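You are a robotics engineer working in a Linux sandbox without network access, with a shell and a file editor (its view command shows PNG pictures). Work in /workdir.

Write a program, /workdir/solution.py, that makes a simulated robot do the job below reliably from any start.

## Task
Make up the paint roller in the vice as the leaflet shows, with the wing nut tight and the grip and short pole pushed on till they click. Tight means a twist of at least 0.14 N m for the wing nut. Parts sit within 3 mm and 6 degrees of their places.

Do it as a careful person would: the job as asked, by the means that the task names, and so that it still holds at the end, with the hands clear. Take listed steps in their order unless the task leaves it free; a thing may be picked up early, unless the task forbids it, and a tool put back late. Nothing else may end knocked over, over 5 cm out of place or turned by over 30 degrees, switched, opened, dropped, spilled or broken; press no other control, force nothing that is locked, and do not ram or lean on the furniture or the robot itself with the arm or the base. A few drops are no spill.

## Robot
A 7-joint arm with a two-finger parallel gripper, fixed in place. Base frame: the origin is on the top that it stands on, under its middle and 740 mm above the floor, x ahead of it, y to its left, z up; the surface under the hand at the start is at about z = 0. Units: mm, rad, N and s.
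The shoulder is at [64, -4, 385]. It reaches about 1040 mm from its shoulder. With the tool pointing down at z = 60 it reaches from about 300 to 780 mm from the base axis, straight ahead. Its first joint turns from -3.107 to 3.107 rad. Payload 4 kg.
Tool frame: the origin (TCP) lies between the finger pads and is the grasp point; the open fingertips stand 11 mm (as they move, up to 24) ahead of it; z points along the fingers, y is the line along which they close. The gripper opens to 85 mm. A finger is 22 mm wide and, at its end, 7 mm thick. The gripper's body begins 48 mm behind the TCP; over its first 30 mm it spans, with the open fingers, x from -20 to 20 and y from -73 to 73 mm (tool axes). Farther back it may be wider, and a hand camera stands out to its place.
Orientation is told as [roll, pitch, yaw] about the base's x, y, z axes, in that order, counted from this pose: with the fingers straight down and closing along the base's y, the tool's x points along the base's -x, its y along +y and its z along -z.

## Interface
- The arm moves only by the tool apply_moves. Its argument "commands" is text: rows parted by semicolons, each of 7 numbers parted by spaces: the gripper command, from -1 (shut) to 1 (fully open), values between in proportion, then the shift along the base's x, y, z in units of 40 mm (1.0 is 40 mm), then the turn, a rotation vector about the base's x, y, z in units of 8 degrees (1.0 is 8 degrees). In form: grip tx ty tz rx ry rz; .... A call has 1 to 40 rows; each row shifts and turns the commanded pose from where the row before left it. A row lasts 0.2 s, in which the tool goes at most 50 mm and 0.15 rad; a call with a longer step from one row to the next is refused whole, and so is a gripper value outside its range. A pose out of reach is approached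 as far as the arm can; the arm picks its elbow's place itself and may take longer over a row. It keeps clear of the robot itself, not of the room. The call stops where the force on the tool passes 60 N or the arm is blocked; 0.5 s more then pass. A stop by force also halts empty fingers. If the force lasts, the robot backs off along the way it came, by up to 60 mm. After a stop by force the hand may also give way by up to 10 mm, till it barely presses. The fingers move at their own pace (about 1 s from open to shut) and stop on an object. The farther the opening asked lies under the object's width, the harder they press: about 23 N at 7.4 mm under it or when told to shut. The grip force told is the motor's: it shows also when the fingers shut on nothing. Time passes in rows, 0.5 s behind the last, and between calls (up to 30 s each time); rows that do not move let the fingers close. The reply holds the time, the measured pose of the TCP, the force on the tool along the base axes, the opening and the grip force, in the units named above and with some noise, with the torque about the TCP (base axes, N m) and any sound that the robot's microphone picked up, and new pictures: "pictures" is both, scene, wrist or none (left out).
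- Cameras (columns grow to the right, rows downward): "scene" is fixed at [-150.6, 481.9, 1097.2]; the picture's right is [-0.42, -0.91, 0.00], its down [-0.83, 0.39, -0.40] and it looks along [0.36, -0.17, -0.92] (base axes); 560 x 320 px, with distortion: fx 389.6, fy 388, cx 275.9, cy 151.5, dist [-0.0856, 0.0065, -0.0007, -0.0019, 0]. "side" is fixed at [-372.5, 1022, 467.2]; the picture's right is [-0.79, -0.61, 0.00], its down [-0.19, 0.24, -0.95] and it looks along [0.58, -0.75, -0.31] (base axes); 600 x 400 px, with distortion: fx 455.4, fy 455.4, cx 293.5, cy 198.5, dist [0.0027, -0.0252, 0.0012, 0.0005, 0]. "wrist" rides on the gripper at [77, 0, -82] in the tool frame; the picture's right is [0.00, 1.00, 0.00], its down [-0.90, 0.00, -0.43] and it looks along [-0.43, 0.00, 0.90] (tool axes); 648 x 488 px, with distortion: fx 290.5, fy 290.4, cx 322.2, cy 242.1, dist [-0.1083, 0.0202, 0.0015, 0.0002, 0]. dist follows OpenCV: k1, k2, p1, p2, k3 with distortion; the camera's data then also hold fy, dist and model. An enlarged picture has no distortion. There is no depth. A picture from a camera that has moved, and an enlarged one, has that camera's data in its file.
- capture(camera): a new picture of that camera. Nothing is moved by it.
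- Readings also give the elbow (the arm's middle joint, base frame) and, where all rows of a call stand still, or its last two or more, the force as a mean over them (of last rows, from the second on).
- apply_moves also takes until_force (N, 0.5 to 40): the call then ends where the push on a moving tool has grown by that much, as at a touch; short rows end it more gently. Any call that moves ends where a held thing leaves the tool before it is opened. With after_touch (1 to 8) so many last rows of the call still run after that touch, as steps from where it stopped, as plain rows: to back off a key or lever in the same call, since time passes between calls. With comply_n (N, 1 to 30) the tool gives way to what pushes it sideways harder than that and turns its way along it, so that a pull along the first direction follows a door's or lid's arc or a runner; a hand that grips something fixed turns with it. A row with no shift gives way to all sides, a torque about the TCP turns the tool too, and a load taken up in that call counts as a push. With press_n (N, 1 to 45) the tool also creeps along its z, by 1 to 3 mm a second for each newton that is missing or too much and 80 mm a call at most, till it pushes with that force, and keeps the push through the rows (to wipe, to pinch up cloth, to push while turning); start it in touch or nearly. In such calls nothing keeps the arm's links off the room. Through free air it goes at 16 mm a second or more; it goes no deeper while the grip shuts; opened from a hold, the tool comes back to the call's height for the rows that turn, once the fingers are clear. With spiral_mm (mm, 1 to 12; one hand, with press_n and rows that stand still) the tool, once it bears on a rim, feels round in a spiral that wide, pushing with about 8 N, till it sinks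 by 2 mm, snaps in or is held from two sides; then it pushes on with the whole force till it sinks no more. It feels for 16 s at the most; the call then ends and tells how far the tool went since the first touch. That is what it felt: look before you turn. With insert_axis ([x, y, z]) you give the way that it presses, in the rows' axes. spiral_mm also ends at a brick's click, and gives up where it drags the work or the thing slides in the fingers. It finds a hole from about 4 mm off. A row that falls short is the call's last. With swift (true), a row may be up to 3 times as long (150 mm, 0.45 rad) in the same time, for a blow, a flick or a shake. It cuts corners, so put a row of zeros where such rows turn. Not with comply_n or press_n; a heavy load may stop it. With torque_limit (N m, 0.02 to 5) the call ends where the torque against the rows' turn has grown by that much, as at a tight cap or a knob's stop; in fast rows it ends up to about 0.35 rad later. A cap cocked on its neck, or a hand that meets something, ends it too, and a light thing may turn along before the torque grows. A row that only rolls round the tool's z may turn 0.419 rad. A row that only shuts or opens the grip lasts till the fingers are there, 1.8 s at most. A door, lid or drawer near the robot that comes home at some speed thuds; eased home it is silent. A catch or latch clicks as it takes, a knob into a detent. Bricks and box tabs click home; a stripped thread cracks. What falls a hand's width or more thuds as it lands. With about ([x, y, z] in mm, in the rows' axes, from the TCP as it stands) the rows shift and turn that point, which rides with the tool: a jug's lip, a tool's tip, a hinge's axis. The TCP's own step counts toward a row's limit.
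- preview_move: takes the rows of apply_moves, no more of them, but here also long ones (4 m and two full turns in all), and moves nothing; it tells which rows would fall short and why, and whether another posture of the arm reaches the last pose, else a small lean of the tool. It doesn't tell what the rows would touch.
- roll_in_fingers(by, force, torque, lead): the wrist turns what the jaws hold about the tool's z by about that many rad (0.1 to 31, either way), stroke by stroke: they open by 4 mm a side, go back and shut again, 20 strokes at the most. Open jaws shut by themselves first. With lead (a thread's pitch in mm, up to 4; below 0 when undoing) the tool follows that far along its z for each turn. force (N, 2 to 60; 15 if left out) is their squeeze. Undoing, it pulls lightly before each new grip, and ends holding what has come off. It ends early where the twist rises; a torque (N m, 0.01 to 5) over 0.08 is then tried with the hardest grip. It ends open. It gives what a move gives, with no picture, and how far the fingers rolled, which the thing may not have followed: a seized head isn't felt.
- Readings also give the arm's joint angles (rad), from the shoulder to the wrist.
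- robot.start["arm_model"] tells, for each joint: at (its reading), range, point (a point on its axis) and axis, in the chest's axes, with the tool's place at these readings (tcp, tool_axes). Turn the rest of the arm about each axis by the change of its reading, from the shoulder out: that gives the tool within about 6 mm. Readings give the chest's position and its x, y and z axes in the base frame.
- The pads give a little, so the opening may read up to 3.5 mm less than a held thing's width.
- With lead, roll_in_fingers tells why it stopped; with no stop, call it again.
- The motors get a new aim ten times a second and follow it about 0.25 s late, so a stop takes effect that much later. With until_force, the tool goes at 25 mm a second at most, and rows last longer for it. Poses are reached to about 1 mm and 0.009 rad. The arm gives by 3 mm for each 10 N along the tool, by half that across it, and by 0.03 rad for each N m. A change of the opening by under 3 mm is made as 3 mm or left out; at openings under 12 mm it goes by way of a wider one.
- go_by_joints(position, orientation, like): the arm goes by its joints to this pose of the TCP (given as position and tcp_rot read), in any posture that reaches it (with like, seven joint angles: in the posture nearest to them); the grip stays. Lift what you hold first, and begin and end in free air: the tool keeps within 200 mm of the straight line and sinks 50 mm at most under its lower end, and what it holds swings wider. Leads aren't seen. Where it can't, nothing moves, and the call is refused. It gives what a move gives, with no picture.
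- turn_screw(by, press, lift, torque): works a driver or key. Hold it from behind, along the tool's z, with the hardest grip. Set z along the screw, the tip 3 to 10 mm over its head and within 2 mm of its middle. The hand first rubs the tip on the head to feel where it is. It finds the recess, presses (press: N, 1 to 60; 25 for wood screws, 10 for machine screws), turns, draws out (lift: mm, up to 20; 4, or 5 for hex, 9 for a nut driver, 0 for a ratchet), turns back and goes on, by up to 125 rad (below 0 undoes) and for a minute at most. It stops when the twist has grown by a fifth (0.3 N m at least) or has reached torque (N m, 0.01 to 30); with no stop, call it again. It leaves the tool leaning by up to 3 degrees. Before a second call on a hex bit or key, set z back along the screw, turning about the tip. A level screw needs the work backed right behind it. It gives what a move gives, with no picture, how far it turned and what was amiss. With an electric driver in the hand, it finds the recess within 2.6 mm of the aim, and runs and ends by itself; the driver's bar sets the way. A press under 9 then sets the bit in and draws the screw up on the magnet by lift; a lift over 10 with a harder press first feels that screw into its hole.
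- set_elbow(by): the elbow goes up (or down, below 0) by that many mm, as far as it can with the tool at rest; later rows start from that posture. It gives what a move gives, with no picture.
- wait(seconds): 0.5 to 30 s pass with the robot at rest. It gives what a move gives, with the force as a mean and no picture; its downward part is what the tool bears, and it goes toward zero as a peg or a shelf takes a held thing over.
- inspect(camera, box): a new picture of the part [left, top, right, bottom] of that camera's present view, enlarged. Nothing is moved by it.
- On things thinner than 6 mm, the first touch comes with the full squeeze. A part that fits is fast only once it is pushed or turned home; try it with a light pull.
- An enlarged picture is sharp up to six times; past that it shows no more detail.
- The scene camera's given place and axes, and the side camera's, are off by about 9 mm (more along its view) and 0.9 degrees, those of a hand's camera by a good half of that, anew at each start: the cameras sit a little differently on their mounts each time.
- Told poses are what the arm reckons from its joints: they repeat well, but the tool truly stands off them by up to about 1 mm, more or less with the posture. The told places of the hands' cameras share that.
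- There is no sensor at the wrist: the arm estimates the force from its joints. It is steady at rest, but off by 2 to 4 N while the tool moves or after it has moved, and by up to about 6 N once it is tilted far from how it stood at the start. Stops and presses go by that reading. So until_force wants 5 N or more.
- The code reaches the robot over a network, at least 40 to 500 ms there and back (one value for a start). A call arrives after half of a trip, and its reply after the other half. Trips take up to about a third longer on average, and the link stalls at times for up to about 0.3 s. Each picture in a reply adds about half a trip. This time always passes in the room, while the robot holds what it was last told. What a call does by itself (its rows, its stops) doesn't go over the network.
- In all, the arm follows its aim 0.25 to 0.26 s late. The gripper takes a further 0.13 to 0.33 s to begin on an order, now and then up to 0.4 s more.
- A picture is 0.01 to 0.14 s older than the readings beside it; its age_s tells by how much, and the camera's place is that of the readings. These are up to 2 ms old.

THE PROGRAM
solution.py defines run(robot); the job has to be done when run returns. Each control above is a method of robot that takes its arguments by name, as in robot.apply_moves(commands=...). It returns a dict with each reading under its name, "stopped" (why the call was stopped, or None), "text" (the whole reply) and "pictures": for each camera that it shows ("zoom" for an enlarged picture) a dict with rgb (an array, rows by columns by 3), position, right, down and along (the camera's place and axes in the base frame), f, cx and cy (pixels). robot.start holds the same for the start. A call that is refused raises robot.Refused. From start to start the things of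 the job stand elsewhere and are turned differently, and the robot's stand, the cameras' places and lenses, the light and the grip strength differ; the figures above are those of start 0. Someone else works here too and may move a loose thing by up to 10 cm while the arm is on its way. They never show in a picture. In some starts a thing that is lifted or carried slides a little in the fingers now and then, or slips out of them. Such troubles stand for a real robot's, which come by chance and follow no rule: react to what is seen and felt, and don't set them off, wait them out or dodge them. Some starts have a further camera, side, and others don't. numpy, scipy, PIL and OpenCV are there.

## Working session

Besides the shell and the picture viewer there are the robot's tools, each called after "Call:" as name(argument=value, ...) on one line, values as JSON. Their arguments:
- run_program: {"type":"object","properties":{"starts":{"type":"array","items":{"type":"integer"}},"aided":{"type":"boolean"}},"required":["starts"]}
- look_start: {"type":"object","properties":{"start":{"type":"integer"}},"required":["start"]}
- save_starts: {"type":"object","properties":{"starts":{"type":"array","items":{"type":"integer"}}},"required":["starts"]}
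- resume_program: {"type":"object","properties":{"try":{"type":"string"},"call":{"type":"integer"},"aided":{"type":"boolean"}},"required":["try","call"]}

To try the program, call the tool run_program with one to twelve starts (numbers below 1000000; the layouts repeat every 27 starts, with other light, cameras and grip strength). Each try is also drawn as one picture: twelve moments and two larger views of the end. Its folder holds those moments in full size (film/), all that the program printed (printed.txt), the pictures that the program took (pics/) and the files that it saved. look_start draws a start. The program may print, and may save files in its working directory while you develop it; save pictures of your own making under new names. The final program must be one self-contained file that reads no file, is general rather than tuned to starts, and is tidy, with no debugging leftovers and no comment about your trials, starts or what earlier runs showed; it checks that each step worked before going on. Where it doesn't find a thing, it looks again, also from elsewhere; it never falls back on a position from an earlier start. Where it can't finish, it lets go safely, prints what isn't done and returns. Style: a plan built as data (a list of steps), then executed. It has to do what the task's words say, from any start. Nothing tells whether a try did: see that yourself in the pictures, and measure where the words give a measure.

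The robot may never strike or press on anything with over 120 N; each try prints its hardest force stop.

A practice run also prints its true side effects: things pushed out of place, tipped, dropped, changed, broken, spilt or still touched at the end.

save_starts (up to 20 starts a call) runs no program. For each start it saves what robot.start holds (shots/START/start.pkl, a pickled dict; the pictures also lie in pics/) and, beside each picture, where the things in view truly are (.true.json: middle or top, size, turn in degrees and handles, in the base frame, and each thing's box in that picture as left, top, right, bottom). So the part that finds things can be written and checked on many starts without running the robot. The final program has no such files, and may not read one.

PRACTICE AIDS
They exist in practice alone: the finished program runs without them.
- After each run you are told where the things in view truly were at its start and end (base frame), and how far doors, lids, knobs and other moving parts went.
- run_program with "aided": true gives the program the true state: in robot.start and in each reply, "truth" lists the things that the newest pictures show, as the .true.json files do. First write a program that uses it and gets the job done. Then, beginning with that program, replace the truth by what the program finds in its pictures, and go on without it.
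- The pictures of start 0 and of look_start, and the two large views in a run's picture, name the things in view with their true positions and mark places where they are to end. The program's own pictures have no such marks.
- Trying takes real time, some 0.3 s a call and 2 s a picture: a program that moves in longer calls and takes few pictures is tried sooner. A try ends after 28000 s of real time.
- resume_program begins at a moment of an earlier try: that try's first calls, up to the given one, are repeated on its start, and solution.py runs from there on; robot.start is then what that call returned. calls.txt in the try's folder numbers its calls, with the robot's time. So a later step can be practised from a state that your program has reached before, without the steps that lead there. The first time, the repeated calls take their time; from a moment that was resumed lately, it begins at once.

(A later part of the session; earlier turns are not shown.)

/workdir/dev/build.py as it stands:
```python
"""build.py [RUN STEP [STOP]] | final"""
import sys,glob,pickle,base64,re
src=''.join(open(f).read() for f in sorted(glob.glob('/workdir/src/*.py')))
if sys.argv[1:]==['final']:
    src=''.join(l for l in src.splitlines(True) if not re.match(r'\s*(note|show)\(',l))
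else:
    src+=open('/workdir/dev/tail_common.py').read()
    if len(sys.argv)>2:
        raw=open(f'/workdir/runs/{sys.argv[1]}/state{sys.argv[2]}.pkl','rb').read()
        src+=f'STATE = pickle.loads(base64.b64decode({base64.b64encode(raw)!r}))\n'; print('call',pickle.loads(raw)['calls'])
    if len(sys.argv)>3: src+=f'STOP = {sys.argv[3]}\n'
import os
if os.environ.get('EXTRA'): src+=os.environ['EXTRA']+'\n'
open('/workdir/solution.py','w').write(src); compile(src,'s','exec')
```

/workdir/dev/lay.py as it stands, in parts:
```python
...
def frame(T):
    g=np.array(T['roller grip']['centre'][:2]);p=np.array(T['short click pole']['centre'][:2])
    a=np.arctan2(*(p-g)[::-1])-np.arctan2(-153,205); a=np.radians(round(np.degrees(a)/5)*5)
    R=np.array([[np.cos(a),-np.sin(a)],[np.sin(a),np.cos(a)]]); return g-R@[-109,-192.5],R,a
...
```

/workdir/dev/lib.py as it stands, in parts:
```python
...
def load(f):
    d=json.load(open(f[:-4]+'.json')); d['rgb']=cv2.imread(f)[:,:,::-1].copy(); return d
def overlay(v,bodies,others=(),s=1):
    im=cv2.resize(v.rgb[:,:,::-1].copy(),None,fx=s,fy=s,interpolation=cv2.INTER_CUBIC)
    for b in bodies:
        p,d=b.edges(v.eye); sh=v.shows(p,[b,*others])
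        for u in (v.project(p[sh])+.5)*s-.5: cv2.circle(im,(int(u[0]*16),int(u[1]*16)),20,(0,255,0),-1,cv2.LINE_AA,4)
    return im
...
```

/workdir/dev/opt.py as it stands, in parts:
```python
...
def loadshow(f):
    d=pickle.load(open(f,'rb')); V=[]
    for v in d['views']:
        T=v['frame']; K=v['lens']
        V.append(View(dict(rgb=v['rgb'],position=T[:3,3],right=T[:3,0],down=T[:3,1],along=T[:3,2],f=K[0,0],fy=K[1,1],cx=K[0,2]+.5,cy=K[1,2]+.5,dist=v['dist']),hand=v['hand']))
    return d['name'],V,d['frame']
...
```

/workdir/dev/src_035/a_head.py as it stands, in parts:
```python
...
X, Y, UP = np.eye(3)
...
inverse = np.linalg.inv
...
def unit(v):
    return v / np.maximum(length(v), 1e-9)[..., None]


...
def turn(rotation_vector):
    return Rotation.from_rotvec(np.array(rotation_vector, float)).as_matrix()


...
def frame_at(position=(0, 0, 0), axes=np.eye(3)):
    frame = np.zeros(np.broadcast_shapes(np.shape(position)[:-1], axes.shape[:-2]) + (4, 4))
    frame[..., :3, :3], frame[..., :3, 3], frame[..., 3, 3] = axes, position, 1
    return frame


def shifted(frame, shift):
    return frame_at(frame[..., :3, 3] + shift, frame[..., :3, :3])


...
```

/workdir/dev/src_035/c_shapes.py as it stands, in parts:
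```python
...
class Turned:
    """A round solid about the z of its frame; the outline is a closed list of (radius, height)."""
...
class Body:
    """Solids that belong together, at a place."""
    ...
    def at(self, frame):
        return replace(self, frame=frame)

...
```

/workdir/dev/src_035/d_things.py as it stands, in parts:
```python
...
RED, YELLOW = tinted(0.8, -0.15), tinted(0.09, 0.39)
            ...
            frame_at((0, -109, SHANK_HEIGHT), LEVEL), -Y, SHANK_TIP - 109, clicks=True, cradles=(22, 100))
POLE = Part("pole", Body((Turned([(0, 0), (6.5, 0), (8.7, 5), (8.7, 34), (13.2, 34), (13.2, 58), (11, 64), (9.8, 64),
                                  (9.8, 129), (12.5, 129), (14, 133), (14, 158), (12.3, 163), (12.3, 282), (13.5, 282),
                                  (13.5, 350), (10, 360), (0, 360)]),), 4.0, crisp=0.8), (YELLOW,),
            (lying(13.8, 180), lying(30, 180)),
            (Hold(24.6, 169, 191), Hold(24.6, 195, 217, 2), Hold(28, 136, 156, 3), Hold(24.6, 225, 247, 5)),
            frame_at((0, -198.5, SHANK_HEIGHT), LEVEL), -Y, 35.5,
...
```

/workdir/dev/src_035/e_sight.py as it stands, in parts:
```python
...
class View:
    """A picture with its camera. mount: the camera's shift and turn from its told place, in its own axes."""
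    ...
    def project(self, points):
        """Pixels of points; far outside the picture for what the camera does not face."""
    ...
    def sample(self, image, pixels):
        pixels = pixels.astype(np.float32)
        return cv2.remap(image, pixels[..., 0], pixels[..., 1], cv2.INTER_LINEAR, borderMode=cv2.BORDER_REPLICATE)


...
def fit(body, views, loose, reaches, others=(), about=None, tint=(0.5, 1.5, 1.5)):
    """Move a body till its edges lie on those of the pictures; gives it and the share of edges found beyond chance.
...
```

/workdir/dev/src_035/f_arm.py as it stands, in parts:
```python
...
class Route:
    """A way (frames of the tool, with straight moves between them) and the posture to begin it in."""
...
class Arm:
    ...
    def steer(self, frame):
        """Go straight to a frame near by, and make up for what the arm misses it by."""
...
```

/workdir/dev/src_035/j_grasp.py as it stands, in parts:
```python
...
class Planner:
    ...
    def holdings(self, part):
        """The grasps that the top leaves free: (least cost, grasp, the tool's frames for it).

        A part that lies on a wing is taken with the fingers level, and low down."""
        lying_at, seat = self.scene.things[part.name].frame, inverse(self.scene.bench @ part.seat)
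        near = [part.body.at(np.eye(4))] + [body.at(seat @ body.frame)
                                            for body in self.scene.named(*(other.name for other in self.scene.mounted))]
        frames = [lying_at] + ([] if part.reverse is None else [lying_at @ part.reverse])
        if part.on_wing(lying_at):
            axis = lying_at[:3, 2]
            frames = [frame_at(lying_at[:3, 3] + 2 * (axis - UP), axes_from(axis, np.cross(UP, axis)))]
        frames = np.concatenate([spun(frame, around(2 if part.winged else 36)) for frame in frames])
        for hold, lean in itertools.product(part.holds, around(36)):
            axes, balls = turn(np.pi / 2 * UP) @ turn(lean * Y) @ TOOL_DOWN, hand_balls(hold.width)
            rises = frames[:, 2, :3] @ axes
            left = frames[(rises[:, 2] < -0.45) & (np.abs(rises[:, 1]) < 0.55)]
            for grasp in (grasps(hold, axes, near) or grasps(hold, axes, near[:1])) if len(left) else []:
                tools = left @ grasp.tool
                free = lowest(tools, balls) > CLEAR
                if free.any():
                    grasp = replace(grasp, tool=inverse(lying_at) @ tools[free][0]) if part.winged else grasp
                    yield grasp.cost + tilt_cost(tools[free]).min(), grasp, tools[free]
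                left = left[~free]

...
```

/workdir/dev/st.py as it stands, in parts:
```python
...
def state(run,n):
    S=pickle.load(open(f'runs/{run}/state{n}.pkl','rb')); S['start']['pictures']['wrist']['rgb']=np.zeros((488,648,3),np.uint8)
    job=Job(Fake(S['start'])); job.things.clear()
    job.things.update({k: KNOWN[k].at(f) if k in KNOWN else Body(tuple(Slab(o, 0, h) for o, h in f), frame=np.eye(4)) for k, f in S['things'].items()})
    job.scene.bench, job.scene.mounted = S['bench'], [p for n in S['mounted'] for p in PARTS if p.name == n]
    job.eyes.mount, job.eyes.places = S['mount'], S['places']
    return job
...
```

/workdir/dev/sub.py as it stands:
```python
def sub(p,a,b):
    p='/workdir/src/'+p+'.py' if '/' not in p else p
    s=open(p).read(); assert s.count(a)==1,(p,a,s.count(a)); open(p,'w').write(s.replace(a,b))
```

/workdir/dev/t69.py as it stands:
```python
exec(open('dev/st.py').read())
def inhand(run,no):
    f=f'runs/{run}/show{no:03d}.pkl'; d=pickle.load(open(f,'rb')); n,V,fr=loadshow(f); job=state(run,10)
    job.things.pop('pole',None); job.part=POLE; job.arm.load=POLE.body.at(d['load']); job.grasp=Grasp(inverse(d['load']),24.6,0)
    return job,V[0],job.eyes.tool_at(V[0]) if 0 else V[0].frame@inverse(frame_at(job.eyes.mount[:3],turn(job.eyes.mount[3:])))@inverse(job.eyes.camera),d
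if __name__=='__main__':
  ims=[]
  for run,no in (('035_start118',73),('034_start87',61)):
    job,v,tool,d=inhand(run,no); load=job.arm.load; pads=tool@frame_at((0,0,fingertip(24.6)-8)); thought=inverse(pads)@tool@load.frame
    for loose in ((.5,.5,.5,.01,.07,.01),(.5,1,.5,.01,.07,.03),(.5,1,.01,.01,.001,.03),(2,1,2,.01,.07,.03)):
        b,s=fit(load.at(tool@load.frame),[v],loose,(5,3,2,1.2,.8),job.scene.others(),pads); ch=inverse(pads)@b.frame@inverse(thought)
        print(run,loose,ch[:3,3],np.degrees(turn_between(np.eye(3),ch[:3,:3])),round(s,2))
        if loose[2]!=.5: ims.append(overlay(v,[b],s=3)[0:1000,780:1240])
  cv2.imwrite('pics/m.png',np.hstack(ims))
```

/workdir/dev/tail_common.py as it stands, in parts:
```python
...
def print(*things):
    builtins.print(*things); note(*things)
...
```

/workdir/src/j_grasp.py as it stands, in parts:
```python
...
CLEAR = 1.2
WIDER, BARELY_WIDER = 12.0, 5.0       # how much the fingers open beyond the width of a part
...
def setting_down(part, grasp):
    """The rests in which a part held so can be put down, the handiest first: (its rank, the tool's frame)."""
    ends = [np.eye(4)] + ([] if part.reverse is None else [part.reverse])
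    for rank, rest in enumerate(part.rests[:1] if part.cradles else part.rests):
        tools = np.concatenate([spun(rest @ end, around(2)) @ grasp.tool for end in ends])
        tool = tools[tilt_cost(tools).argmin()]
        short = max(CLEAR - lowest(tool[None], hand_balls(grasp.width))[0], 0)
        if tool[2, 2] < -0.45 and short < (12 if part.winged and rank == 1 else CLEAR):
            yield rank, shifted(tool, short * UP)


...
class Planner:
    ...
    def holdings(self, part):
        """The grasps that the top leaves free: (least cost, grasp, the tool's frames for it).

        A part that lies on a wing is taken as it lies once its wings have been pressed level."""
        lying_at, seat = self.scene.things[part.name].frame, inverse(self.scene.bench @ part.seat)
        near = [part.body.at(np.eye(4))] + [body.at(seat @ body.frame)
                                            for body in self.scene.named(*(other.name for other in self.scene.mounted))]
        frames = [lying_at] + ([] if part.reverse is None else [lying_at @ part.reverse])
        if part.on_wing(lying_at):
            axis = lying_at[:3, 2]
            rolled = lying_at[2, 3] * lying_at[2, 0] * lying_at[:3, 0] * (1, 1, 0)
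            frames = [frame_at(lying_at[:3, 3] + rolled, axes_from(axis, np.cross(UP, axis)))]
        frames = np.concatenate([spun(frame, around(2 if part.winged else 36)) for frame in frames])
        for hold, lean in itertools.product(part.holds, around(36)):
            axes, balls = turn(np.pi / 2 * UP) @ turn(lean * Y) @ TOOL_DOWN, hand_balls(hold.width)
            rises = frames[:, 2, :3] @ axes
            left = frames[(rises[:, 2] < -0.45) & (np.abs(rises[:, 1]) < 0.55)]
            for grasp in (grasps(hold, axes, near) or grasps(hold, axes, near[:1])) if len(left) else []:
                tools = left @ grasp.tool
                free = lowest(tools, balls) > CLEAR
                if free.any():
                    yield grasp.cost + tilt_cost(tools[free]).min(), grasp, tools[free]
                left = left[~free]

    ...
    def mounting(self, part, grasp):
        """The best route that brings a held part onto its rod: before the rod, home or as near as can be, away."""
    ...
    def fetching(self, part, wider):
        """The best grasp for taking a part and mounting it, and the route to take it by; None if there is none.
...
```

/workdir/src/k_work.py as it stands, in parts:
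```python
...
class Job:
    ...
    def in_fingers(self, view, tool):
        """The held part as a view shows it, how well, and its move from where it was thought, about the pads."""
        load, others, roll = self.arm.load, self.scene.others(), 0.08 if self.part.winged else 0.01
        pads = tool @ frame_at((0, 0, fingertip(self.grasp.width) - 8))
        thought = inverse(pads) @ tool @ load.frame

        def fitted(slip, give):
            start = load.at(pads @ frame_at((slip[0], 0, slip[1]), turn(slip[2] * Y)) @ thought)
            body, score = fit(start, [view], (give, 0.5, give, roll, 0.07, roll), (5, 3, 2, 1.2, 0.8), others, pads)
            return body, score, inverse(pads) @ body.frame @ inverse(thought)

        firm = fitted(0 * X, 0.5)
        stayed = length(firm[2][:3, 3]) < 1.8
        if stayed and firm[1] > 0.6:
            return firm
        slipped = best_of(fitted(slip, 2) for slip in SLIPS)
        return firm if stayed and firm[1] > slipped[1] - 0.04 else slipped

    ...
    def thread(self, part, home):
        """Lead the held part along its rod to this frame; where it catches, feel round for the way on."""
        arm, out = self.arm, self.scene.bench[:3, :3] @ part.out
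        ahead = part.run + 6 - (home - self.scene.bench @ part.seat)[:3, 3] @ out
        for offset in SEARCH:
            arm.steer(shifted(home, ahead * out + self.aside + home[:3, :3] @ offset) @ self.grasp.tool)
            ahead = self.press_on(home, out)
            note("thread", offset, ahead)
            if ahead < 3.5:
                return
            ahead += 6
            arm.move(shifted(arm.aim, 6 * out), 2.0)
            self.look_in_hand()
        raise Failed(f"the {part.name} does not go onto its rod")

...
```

View /workdir/pics/m.png

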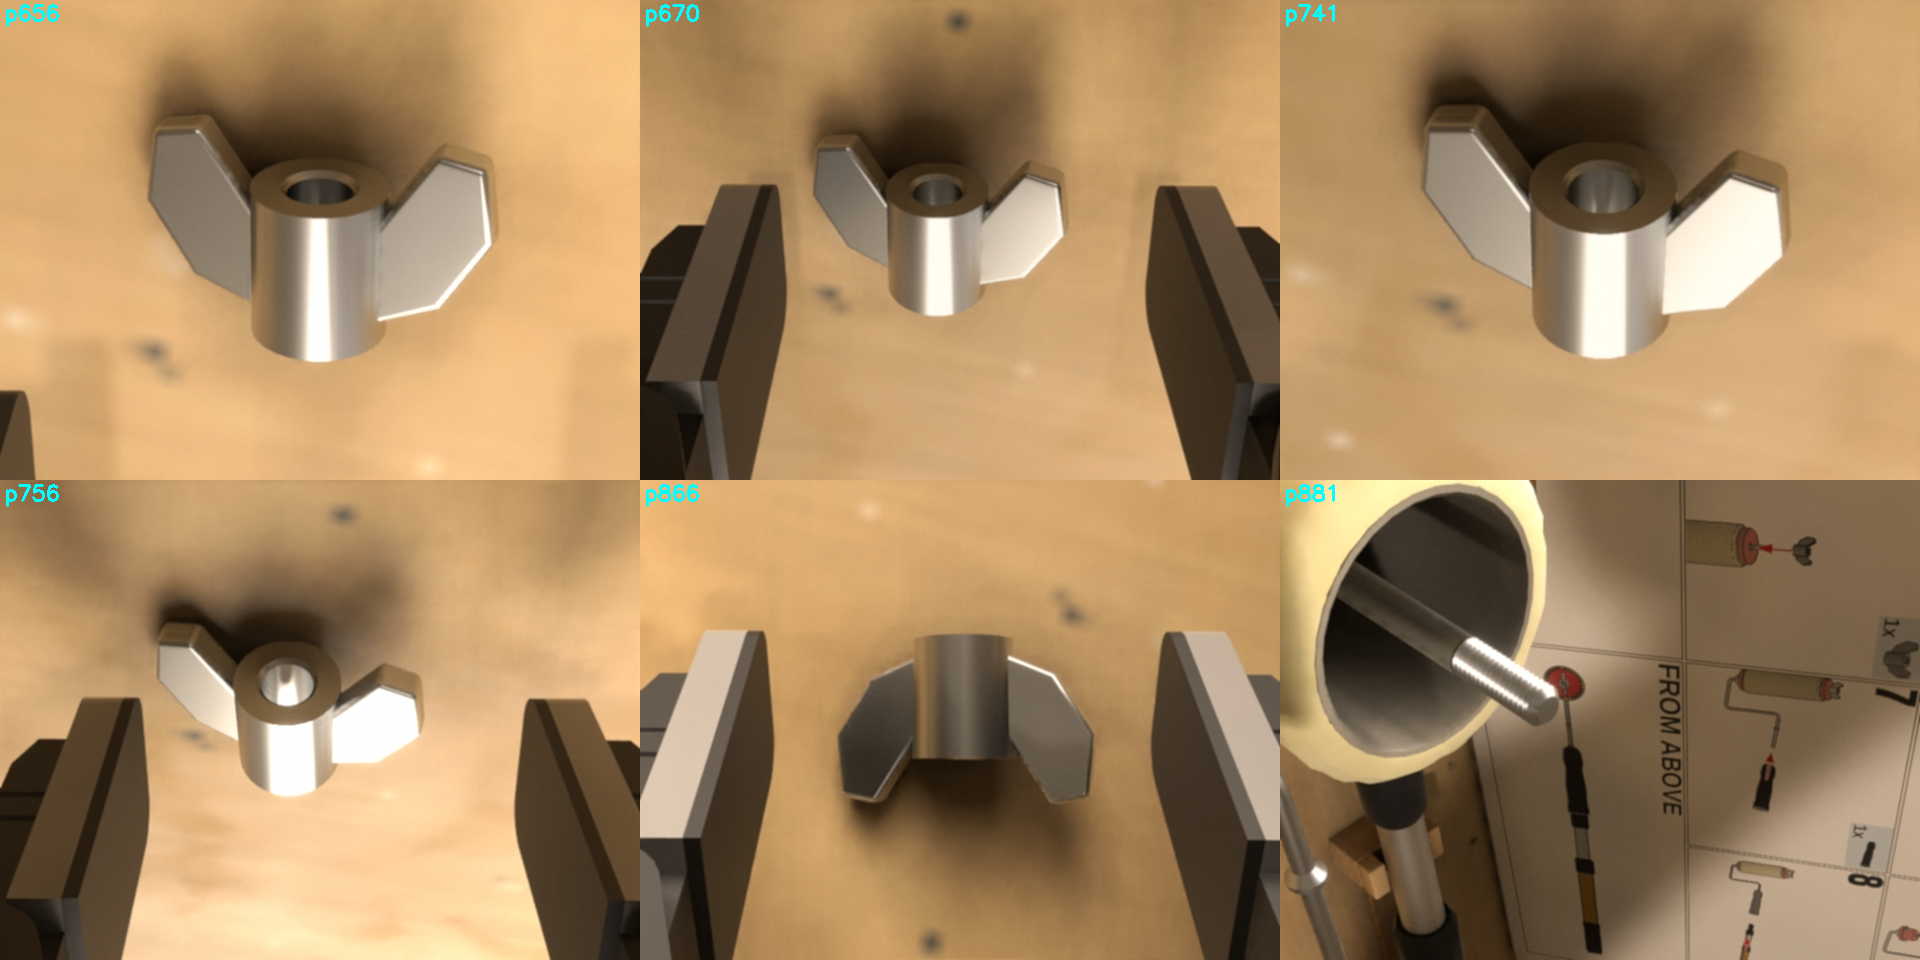

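```bash
cd /workdir; cp dev/src_035/* src/; cat > /tmp/e3.py <<'E'
exec(open('dev/sub.py').read())
sub('j_grasp','''short < (12 if part.winged and rank == 1 else CLEAR)''','''short < (12 if part.winged else CLEAR)''')
E
python3 /tmp/e3.py; python3 dev/build.py; time python3 dev/t71.py 2>&1 | cut -c1-170
```

```text
030_start54 lean   10 cam tip  |     - |  0.00 |  0.53 | -0.32 |  0.10 |           | z129 -0.06 |           |          
030_start55 lean   -0 cam rear |     - |  0.32 | -0.13 | -0.26 |  0.49 |           | z129  1.05 |           | z282 -0.38
030_start56 lean   -0 cam rear |     - | -0.35 |  0.02 | -0.12 |  0.73 |           | z129  0.51 |           | z282 -0.20
030_start58 lean   -0 cam rear |     - |  0.36 |  0.50 | -0.15 |  0.82 |           | z129  0.19 |           | z282 -0.28
030_start60 lean   20 cam tip  |     - |  0.15 |  0.61 | -0.23 | -0.38 |           | z129  0.10 |           | z282 -2.58
030_start61 lean   -0 cam rear |     - | -0.12 | -0.14 | -0.19 |     - |           | z129  0.73 |           |          
030_start62 lean   -0 cam rear |     - |  0.61 | -0.42 | -0.08 |  0.84 |           | z129  0.80 |           | z282 -0.13
030_start64 lean    0 cam tip  |     - | -0.30 |  0.41 | -0.09 |     - |           | z129 -0.74 |           |          
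030_start65 lean   -0 cam rear |     - | -0.25 |  0.29 |  0.01 | -0.11 |           | z129  0.96 |           | z282 -0.05
034_start82 lean   -0 cam rear |     - |  0.24 | -0.17 | -0.21 |  0.71 |           | z129  2.07 |           | z282 -0.28
034_start83 lean    0 cam tip  |     - | -0.05 |  0.40 | -0.04 |     - |           | z129 -0.60 |           |          
034_start85 lean   -0 cam rear |     - | -0.39 |  0.19 | -0.29 |  0.42 |           | z129  2.71 |           | z282 -0.10
034_start86 lean   -0 cam rear |     - | -0.28 |  0.21 | -0.38 |  0.24 |           | z129  2.51 |           | z282 -0.05
034_start87 lean   20 cam tip  |     - | -0.11 |  0.30 | -0.31 |     - |           | z129 -0.20 |           | z282 -0.20
034_start88 lean   -0 cam rear |     - | -0.05 |  0.07 | -0.08 |     - |           | z129  0.36 |           | z282  0.09
034_start89 lean    0 cam tip  |     - | -0.16 |  0.46 | -0.08 |     - |           | z129 -0.62 |           |          
034_start90 lean   -0 cam rear |     - |  0.02 |  0.38 | -0.18 |  0.80 |           | z129  1.27 |           | z282 -0.33
034_start92 lean   -0 cam rear |     - | -0.32 | -0.07 |  0.00 |     - |           | z129  1.58 |           |          
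035_start110 lean    0 cam tip  |     - | -0.05 |  0.45 | -0.11 |     - |           | z129 -0.51 |           |          
035_start112 lean   -0 cam rear |     - | -0.45 |  0.10 | -0.06 |  1.01 |           | z129  0.88 |           | z282 -0.26
035_start114 lean   20 cam tip  |     - |  0.02 |  0.35 |  0.08 |     - |           | z129 -0.07 |           | z282 -3.89
035_start115 lean   -0 cam rear |     - | -0.25 |  0.39 | -0.28 |  0.25 |           | z129  1.39 |           | z282 -0.08
035_start116 lean   -0 cam rear |     - | -0.27 |  0.03 | -0.08 |     - |           | z129  1.08 |           | z282 -0.02
035_start118 lean    0 cam tip  |     - | -0.39 |  0.25 | -0.24 |     - |           | z129 -0.67 |           |          
035_start93 lean   20 cam tip  |     - |  0.02 |  0.33 | -0.35 |  0.02 |           | z129  0.02 |           | z282 -1.80
035_start94 lean   -0 cam rear |     - | -0.40 |  0.07 | -0.27 |  0.54 |           | z129  2.49 |           | z282 -0.25
real	0m4.790s
user	0m2.367s
sys	0m1.:00s
```

```bash
cd /workdir; cat > dev/t73.py <<'E'
exec(open('dev/st.py').read())
S=[]
for r,v,tool,fr in pickle.load(open('dev/poles.pkl','rb')):
    T=v['frame']; K=v['lens']
    S.append((r,View(dict(rgb=v['rgb'],position=T[:3,3],right=T[:3,0],down=T[:3,1],along=T[:3,2],f=K[0,0],fy=K[1,1],cx=K[0,2]+.5,cy=K[1,2]+.5,dist=v['dist']),hand=v['hand']),tool,fr))
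def make(p,step=4.):
    rt,z1,r1,z2,rc,z3,z4,r4,ry,z5,rr=p
    return Body((Turned([(0, 0), (6.5, 0), (8.7, 5), (8.7, 34), (13.2, 34), (13.2, 58), (11, 64), (rt, 64),
        (rt, z1), (r1, z1), (rc, z2), (rc, z3), (r4,z4),(ry, z4), (ry, z5), (rr, z5),(rr, 350), (10, 360), (0, 360)]),), step, crisp=0.8)
if __name__=='__main__':
    ims=[]
    for k in (23,0,4,1,9,13):
        r,v,tool,fr=S[k]; ims.append(cv2.resize(overlay(v,[POLE.body.at(tool@fr)],s=2),(648,488)))
    cv2.imwrite('pics/m.png',np.vstack([np.hstack(ims[:3]),np.hstack(ims[3:])]))
E
python3 dev/t73.py
```

```text
(no output)
```

View /workdir/pics/m.png

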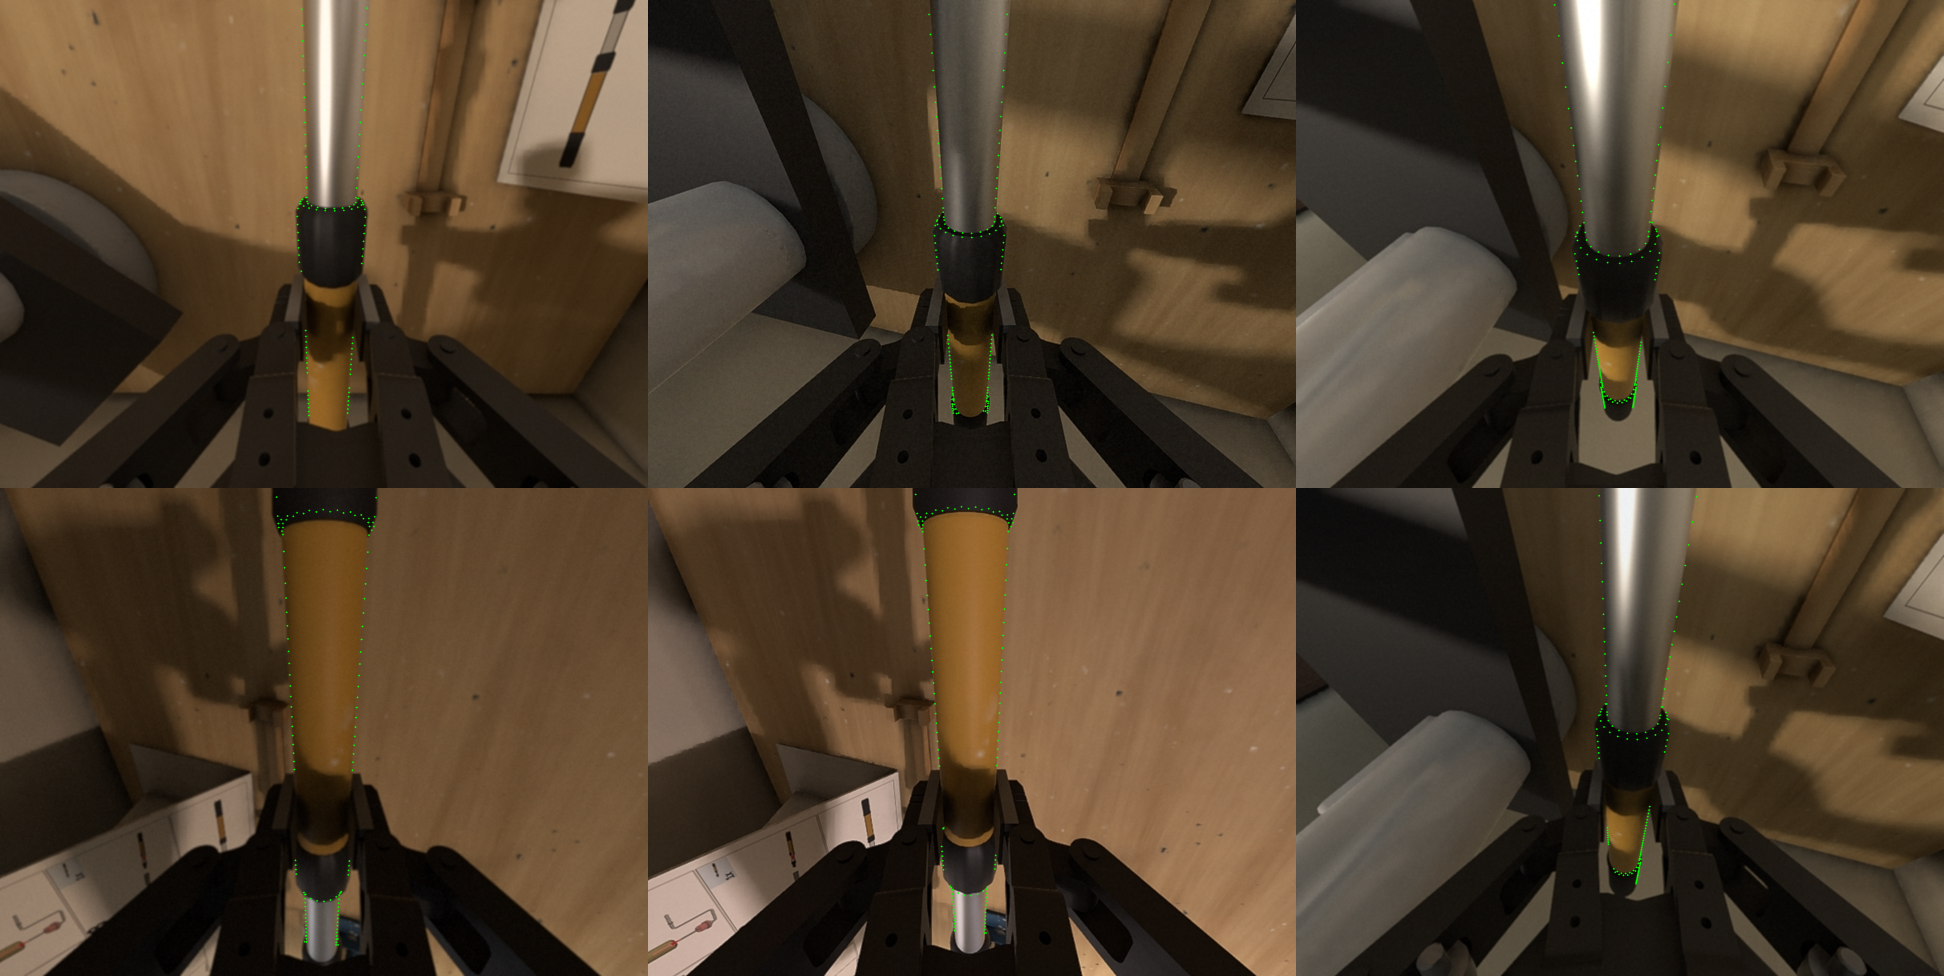

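```bash
cd /workdir; cat > dev/t74.py <<'E'
exec(open('dev/t73.py').read().split("if __name__")[0])
E=[]
for f in sorted(glob.glob('runs/03[45]_*/show00*.pkl'))+sorted(glob.glob('runs/03[45]_*/show01[0-4].pkl')):
    n=pickle.load(open(f,'rb'))['name']
    if n[:2]==['examine','pole'] and n[-1]>.45: E.append(loadshow(f)[1:])
E=E[::3]; print(len(E))
def ev(p):
    b=make(p)
    a=[fit(b.at(tool@fr),[v],(.7,.7,.5,.01,.003,.02),(3,1.5,.8),[],tool@frame_at((0,0,16)))[1] for r,v,tool,fr in S]
    e=[fit(b.at(fr),V,(1,1,.3,0,0,.01),(2,1))[1] for V,fr in E]
    return np.mean(a)+.5*np.mean(e),np.mean(a),np.mean(e)
p=np.array([9.7,129,12.5,133,14.3,158,163,12.6,12.15,282,14.]); best=ev(p); print(best,flush=True)
for st in (.4,.2):
    for i in range(len(p)):
        for sg in (1,-1):
            ok=0
            while True:
                q=p.copy(); q[i]+=sg*st*(2.5 if p[i]>100 else 1)
                if q[7]<=q[8]+.02 or q[4]<=q[7] or q[2]>q[4]: break
                r=ev(q)
                if r[0]>best[0]+1e-3: p,best,ok=q,r,1
                else: break
            if ok: break
    print(p.round(2).tolist(),np.round(best,3),flush=True)
E
time python3 dev/t74.py
```

```text
11
(np.float64(0.9800118502059196), np.float64(0.7149372108436248), np.float64(0.5301492787245896))
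[9.7, 129.0, 12.5, 133.0, 14.3, 159.0, 163.0, 12.6, 12.15, 282.0, 13.2] [1.05 0.75 0.6 ]
[9.9, 129.0, 12.5, 133.0, 14.3, 158.0, 162.5, 12.4, 12.15, 281.5, 13.2] [1.09 0.77 0.64]
real	0m39.796s
user	0m39.183s
sys	0m0.310s
```

```bash
cd /workdir; cat > dev/t75.py <<'E'
exec(open('dev/t74.py').read().split("p=np.array")[0])
ims=[]
for V,fr in E[:7]:
    v=V[0]; side=unit(np.cross(fr[:3,2],v.eye-fr[:3,3]))
    z,r=np.meshgrid(np.arange(-10,370,.2),np.arange(-20,20,.2))
    P=fr[:3,3]+z[...,None]*fr[:3,2]+r[...,None]*side
    im=v.sample(v.rgb[:,:,::-1].copy(),v.project(P)); im=np.clip(im*1.6,0,255).astype(np.uint8)
    for rr,zz in make([9.9, 129.0, 12.5, 133.0, 14.3, 158.0, 162.5, 12.4, 12.15, 281.5, 13.2]).solids[0].outline:
        for s in (1,-1): cv2.circle(im,(int((zz+10)*5),int((s*rr+20)*5)),2,(0,255,0),-1)
    ims.append(im)
cv2.imwrite('pics/m.png',np.vstack(ims[:5]))
E
python3 dev/t75.py
```

```text
11
```

View /workdir/pics/m.png

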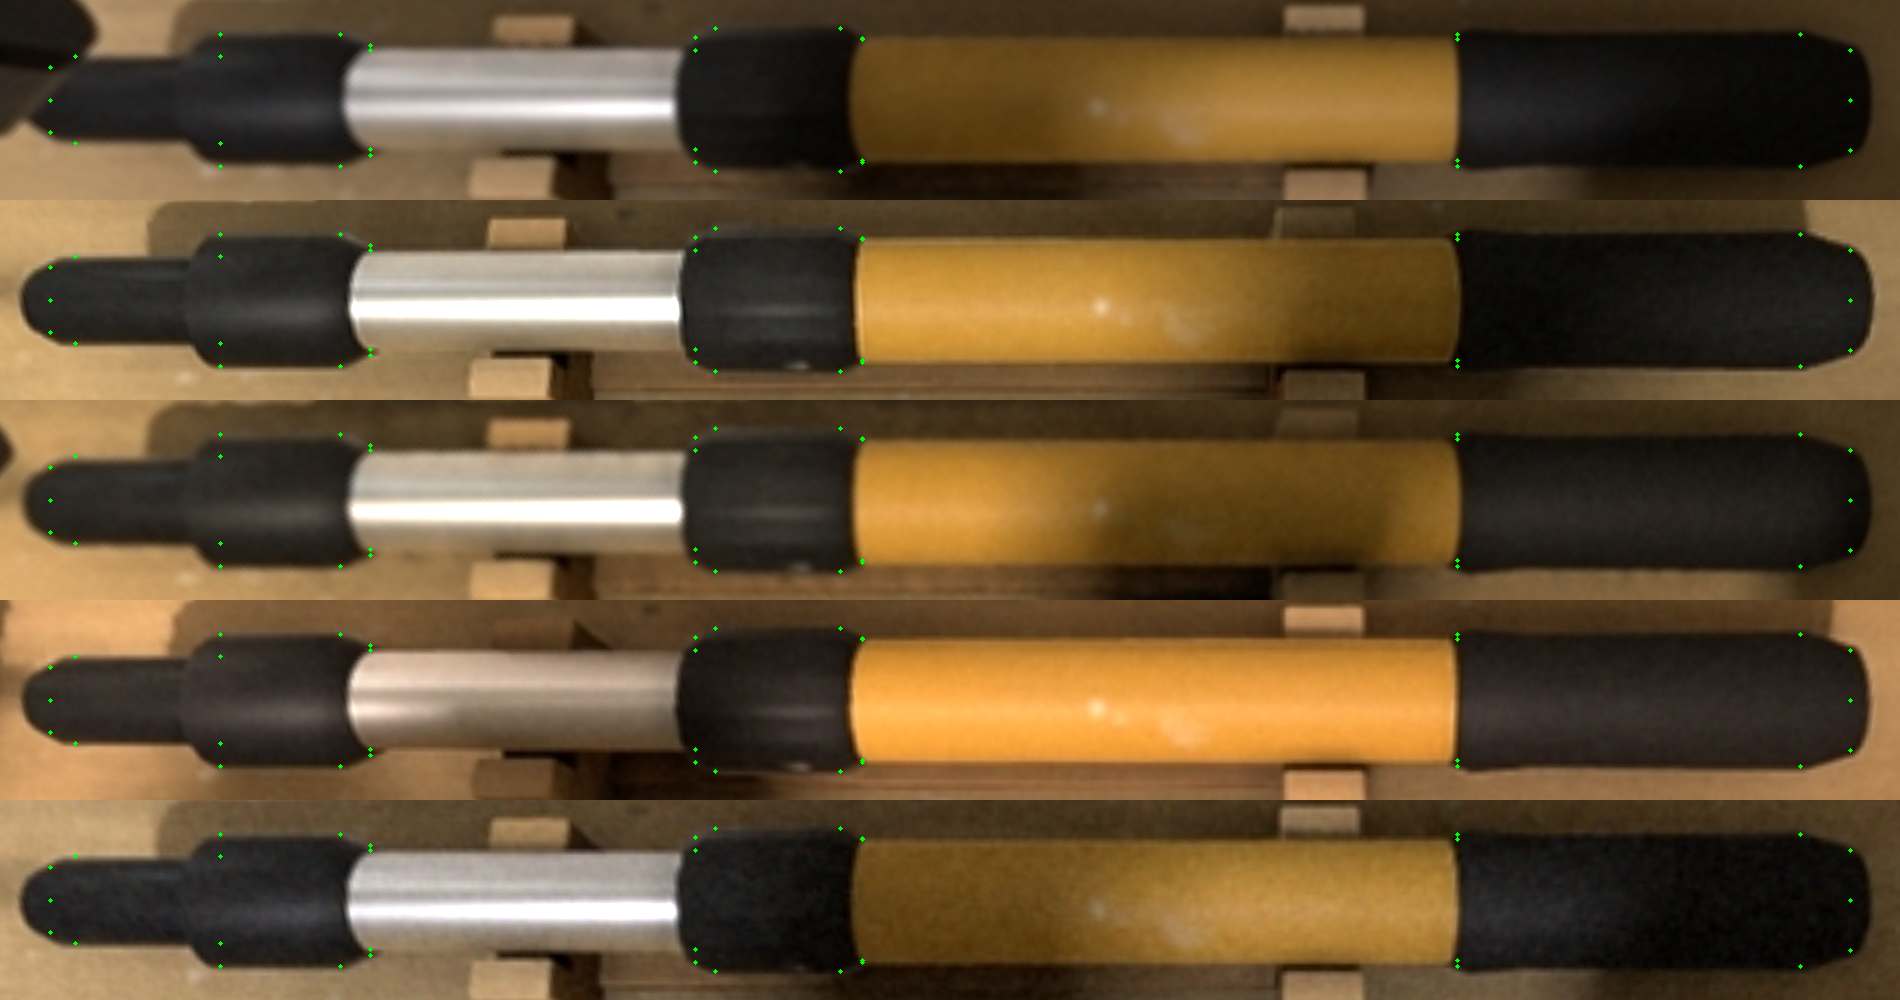

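```bash
cd /workdir; cat > dev/t76.py <<'E'
exec(open('dev/t74.py').read().split("p=np.array")[0])
def make(p,step=4.):
    rt,z1,r1,z2,rc,z3,z4,r4,ry,z5,r5,r6,r7,r8,z8,r9,z9,rtip,rf,zf,z64,r64,z34=p
    return Body((Turned([(0, 0), (6.5, 0), (rtip, 5), (rtip, z34), (rf, z34), (rf, zf), (r64, z64), (rt, z64),
        (rt, z1), (r1, z1), (rc, z2), (rc, z3), (r4,z4),(ry, z4), (ry, z5), (r5, z5),(r6,296),(r7,320),(r8, z8), (r9, z9), (0, z9)]),), step, crisp=0.8)
p=np.array([9.9, 129.0, 12.5, 133.0, 14.3, 158.0, 162.5, 12.4, 12.15, 281.5, 13.4,13.4,13.8,13.5,350,10,360,8.4,13,58,64,11,34]); best=ev(p); print(best,flush=True)
for st in (.4,.2,.1):
    for i in range(len(p)):
        for sg in (1,-1):
            ok=0
            while True:
                q=p.copy(); q[i]+=sg*st*(2.5 if p[i]>30 else 1)
                if q[7]<=q[8]+.02 or q[4]<=q[7] or q[2]>q[4] or q[21]<q[0]+.05: break
                r=ev(q)
                if r[0]>best[0]+1e-3: p,best,ok=q,r,1
                else: break
            if ok: break
    print(p.round(2).tolist(),np.round(best,3),flush=True)
print(make(p).solids[0].outline.round(2).tolist())
E
time python3 dev/t76.py
```

```text
11
(np.float64(1.0782479156945004), np.float64(0.7599931212741945), np.float64(0.636509588840612))
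[9.9, 129.0, 12.5, 133.0, 14.3, 158.0, 162.5, 12.4, 12.15, 281.5, 12.2, 13.0, 13.0, 13.5, 350.0, 10.4, 360.0, 8.4, 13.0, 58.0, 65.0, 10.2, 35.0] [1.17 0.81 0.72]
[9.9, 129.0, 12.5, 133.0, 14.3, 158.0, 162.5, 12.4, 12.15, 281.5, 12.2, 13.2, 13.0, 13.5, 350.0, 10.4, 360.0, 8.4, 13.0, 58.0, 65.0, 10.2, 35.0] [1.18 0.81 0.72]
[9.8, 129.25, 12.5, 133.0, 14.3, 158.25, 162.5, 12.4, 12.15, 281.5, 12.2, 13.2, 13.0, 13.5, 350.0, 10.4, 360.0, 8.4, 13.0, 58.0, 65.25, 10.2, 35.0] [1.19 0.82 0.72]
[[0.0, 0.0], [6.5, 0.0], [8.4, 5.0], [8.4, 35.0], [13.0, 35.0], [13.0, 58.0], [10.2, 65.25], [9.8, 65.25], [9.8, 129.25], [12.5, 129.25], [14.3, 133.0], [14.3, 158.25], [12.4, 162.5], [12.15, 162.5], [12.15, 281.5], [12.2, 281.5], [13.2, 296.0], [13.0, 320.0], [13.5, 350.0], [10.4, 360.0], [0.0, 360.0]]
real	1m49.797s
user	1m48.818s
sys	0m0.203s
```

```bash
cd /workdir; cat > /tmp/e4.py <<'E'
exec(open('dev/sub.py').read())
sub('d_things','''Turned([(0, 0), (6.5, 0), (8.7, 5), (8.7, 34), (13.2, 34), (13.2, 58), (11, 64), (9.8, 64),
                                  (9.8, 129), (12.5, 129), (14, 133), (14, 158), (12.3, 163), (12.3, 282), (13.5, 282),
                                  (13.5, 350), (10, 360), (0, 360)]),), 4.0, crisp=0.8), (YELLOW,),''',
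'''Turned([(0, 0), (6.5, 0), (8.5, 5), (8.5, 35), (13, 35), (13, 58), (10.2, 65), (9.8, 65),
                                  (9.8, 129.2), (12.5, 129.2), (14.3, 133), (14.3, 158.2), (12.4, 162.5), (12.15, 162.5),
                                  (12.15, 281.5), (12.3, 281.5), (13.3, 285), (13.5, 350), (10.4, 360), (0, 360)]),),
                         4.0, crisp=0.85), (YELLOW,),''')
E
python3 /tmp/e4.py; python3 dev/build.py; cat > dev/t77.py <<'E'
exec(open('dev/t73.py').read().split("if __name__")[0])
rng=np.random.default_rng(0)
for r,v,tool,fr in S:
    pads=tool@frame_at((0,0,16)); thought=inverse(pads)@tool@fr; tip=(tool@fr)[:3,3]
    def fitted(slip,give,pitch,roll=.01):
        b,s=fit(POLE.body.at(pads@frame_at((slip[0],0,slip[1]),turn(slip[2]*Y))@thought),[v],(give,.5,give,roll,pitch,roll),(5,3,2,1.2,.8),[],pads)
        d=b.frame[:3,3]-tip
        return '%5.1f %5.1f %.2f'%(d[2],d@unit(np.cross(UP,b.frame[:3,2])),s)
    print('%-13s lean %3.0f %s'%(r,np.degrees(np.arcsin(fr[2,2])),"tip " if fr[0,2]<0 else "rear"),'| rigid',fitted(0*X,.5,.004),'| firm',fitted(0*X,.5,.07),'| loose',' / '.join(fitted(s,2,.07) for s in ((0,0,0),(2,2,.04),(-2,-2,-.04))))
E
time python3 dev/t77.py
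```

```text
030_start54   lean  10 tip  | rigid  -0.8   0.6 0.75 | firm  -1.0   0.6 0.75 | loose  -1.1   0.5 0.75 /   3.4   1.6 0.54 /  -1.1   0.5 0.75
030_start55   lean  -0 rear | rigid  -0.1  -0.5 0.64 | firm  -0.2  -0.5 0.64 | loose  -0.5  -0.4 0.63 / -12.5   4.0 0.47 /  -0.5  -0.4 0.64
030_start56   lean  -0 rear | rigid  -0.0   0.1 0.80 | firm  -1.2   0.2 0.80 | loose  -1.2   0.1 0.80 /  -1.2   0.3 0.80 /  -1.1   0.0 0.81
030_start58   lean  -0 rear | rigid   0.9  -0.3 0.83 | firm   1.7  -0.2 0.83 | loose   1.6  -0.3 0.83 /   1.6  -0.2 0.82 /   1.7  -0.2 0.83
030_start60   lean  20 tip  | rigid   0.8   1.0 0.76 | firm   1.2   1.0 0.77 | loose   1.3   1.1 0.77 /   1.4   1.1 0.77 /   1.2   1.1 0.77
030_start61   lean  -0 rear | rigid  -0.3  -0.4 0.73 | firm  -0.3  -0.4 0.77 | loose  -0.2  -0.4 0.75 /  -0.2  -0.4 0.77 /   3.3   0.1 0.47
030_start62   lean  -0 rear | rigid  -0.3   0.5 0.69 | firm  -1.4   0.7 0.70 | loose  -0.7   0.7 0.70 /  -0.7   0.6 0.72 /  -0.7   0.7 0.70
030_start64   lean   0 tip  | rigid  -0.8   0.1 0.71 | firm  -5.0   0.5 0.68 | loose  -4.8   0.5 0.67 /  -2.0   0.2 0.70 /  -7.8   0.8 0.67
030_start65   lean  -0 rear | rigid  -0.8   0.5 0.83 | firm  -2.2   0.0 0.82 | loose  -1.9   0.1 0.82 /  -1.9   0.1 0.82 /  -1.9   0.1 0.83
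034_start82   lean  -0 rear | rigid  -0.3   0.0 0.84 | firm  -0.1   0.0 0.83 | loose  -0.2   0.0 0.84 /  -0.1  -0.0 0.83 /  -0.1  -0.0 0.83
034_start83   lean   0 tip  | rigid  -0.0   0.5 0.75 | firm  -0.2   0.5 0.76 | loose  -0.2   0.5 0.75 /   0.3   0.5 0.76 /  -0.8   0.5 0.77
034_start85   lean  -0 rear | rigid  -1.2  -0.4 0.79 | firm  -1.7  -0.3 0.76 | loose  -1.4  -0.4 0.77 /  -1.5  -0.4 0.77 /   6.9  -0.3 0.50
034_start86   lean  -0 rear | rigid  -1.0  -0.7 0.67 | firm  -2.8  -1.0 0.71 | loose  -2.0  -0.8 0.70 /  -2.1  -0.8 0.69 /  -2.2  -0.8 0.71
034_start87   lean  20 tip  | rigid  -1.5  -0.3 0.68 | firm  -2.0  -0.4 0.73 | loose  -2.3  -0.4 0.73 /  -0.1  -0.1 0.62 /  -3.8  -0.4 0.57
034_start88   lean  -0 rear | rigid   0.3  -0.8 0.85 | firm  -0.1  -0.9 0.85 | loose   0.2  -0.8 0.85 /   0.2  -0.8 0.85 /   0.2  -0.8 0.85
034_start89   lean   0 tip  | rigid  -0.3   0.7 0.67 | firm  -1.1   0.7 0.66 | loose  -1.4   0.7 0.67 /  -0.9   0.7 0.67 /  -2.6   0.9 0.69
034_start90   lean  -0 rear | rigid  -0.1   0.1 0.87 | firm  -0.2   0.0 0.88 | loose  -0.2   0.0 0.87 /  -0.2   0.0 0.88 /  -0.2   0.1 0.88
034_start92   lean  -0 rear | rigid  -1.3  -1.0 0.75 | firm  -3.8  -1.5 0.81 | loose  -3.6  -1.5 0.81 /  -3.7  -1.5 0.82 /  -3.6  -1.5 0.83
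035_start110  lean   0 tip  | rigid   0.4   0.1 0.74 | firm   0.3   0.1 0.75 | loose   0.1   0.2 0.76 /   1.5   0.2 0.73 /  -0.2   0.3 0.77
035_start112  lean  -0 rear | rigid  -0.7  -0.1 0.93 | firm  -1.6  -0.1 0.93 | loose  -1.3  -0.2 0.94 /  -1.4  -0.2 0.95 /  -1.3  -0.1 0.92
035_start114  lean  20 tip  | rigid   0.3  -0.1 0.83 | firm   0.3  -0.1 0.84 | loose   0.3  -0.0 0.84 /   3.0   0.6 0.53 /  -2.4  -1.7 0.56
035_start115  lean  -0 rear | rigid   0.1   0.0 0.76 | firm   0.4   0.1 0.77 | loose   0.4   0.1 0.77 /   0.4   0.1 0.77 /   0.4   0.2 0.77
035_start116  lean  -0 rear | rigid  -0.1   0.5 0.83 | firm   0.3   0.4 0.83 | loose   0.7   0.4 0.86 /   0.7   0.4 0.86 /   0.5   0.4 0.83
035_start118  lean   0 tip  | rigid  -0.5   1.2 0.69 | firm  -3.5   1.7 0.64 | loose  -2.0   1.4 0.67 /  -1.7   1.4 0.67 /  -7.9   2.3 0.67
035_start93   lean  20 tip  | rigid  -0.5  -0.2 0.86 | firm  -0.8  -0.2 0.86 | loose  -1.0  -0.3 0.86 /   1.9   0.3 0.64 /  -1.1  -0.3 0.85
035_start94   lean  -0 rear | rigid  -0.7  -0.3 0.76 | firm  -1.0  -0.3 0.76 | loose  -1.4  -0.5 0.77 /  -1.1  -0.4 0.75 /  -1.2  -0.4 0.75
real	0m3.739s
user	0m3.693s
sys	0m0.112s
```

```bash
cd /workdir; cat > /tmp/e5.py <<'E'
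exec(open('dev/sub.py').read())
sub('j_grasp','''        A part that lies on a wing is taken with the fingers level, and low down."""''',
'''        A part that lies on a wing is taken with the fingers level, and low down. The pole is best taken so that the
        camera sees its far end, past the gripper's body."""''')
sub('j_grasp','''            rises = frames[:, 2, :3] @ axes
''','''            rises, blind = frames[:, 2, :3] @ axes, part is POLE and axes[2, 0] * axes[2, 2] > -0.3
''')
sub('j_grasp','''                    grasp = replace(grasp, tool=inverse(lying_at) @ tools[free][0]) if part.winged else grasp
''','''                    tool = inverse(lying_at) @ tools[free][0] if part.winged else grasp.tool
                    grasp = replace(grasp, tool=tool, cost=grasp.cost + blind)
''')
sub('k_work','''        def fitted(slip, give):
            start = load.at(pads @ frame_at((slip[0], 0, slip[1]), turn(slip[2] * Y)) @ thought)
            body, score = fit(start, [view], (give, 0.5, give, roll, 0.07, roll), (5, 3, 2, 1.2, 0.8), others, pads)
''','''        def fitted(slip, give, pitch=0.07):
            start = load.at(pads @ frame_at((slip[0], 0, slip[1]), turn(slip[2] * Y)) @ thought)
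            body, score = fit(start, [view], (give, 0.5, give, roll, pitch, roll), (5, 3, 2, 1.2, 0.8), others, pads)
''')
sub('k_work','''        firm = fitted(0 * X, 0.5)
''','''        firm = fitted(0 * X, 0.5, 0.005 if self.part is POLE else 0.07)
''')
sub('k_work','''        """Lead the held part along its rod to this frame; where it catches, feel round for the way on."""''',
'''        """Lead the held part along its rod to this frame; where it catches, feel round for the way on.

        The pole is turned about the pads for that, so that it ends in line."""''')
sub('k_work','''            arm.steer(shifted(home, ahead * out + self.aside + home[:3, :3] @ offset) @ self.grasp.tool)
''','''            swing = frame_at(2 * offset, turn(np.cross(2 * offset, UP) / self.grasp.tool[2, 3])) if part is POLE else frame_at(offset)
            arm.steer(shifted(home, ahead * out + self.aside) @ swing @ self.grasp.tool)
''')
E
python3 /tmp/e5.py; python3 dev/build.py; cat > dev/t78.py <<'E'
exec(open('dev/st.py').read())
for run in sorted(glob.glob('runs/03[45]_*')):
    run=run[5:]
    if not glob.glob(f'runs/{run}/state10.pkl'): continue
    job=state(run,10)
    if 'pole' not in job.things: continue
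    f=job.planner.fetching(POLE,WIDER)
    if f: fr=inverse(f[0].tool); print(run,'lean %3.0f'%np.degrees(np.arcsin(fr[2,2])),"tip " if fr[0,2]<0 else "rear",round(f[0].tool[2,3]),round(f[1].cost,1),(job.planner.mounting(POLE,f[0]) or Route(99,0,0)).cost.__round__(1))
E
time python3 dev/t78.py
```

```text
034_start81 lean  20 tip  176 1.0 1.3
034_start82 lean  20 tip  176 1.1 0.7
034_start83 lean  20 tip  176 1.0 0.9
034_start85 lean  20 tip  176 0.9 0.4
034_start86 lean  20 tip  176 1.0 1.0
034_start87 lean  20 tip  176 0.9 1.4
034_start88 lean  20 tip  176 1.0 1.0
034_start89 lean  20 tip  176 1.0 0.9
034_start90 lean -20 rear 184 1.1 0.8
034_start92 lean -20 rear 184 1.1 1.0
035_start110 lean  20 tip  176 0.9 0.9
035_start112 lean  20 tip  176 0.9 0.5
035_start114 lean  20 tip  176 1.0 1.5
035_start115 lean -20 rear 184 1.1 1.1
035_start116 lean  20 tip  176 0.9 0.8
035_start118 lean  20 tip  176 1.0 1.0
035_start93 lean  20 tip  176 1.0 1.6
035_start94 lean  20 tip  176 0.9 0.9
real	0m53.586s
user	0m47.372s
sys	0m6.007s
```

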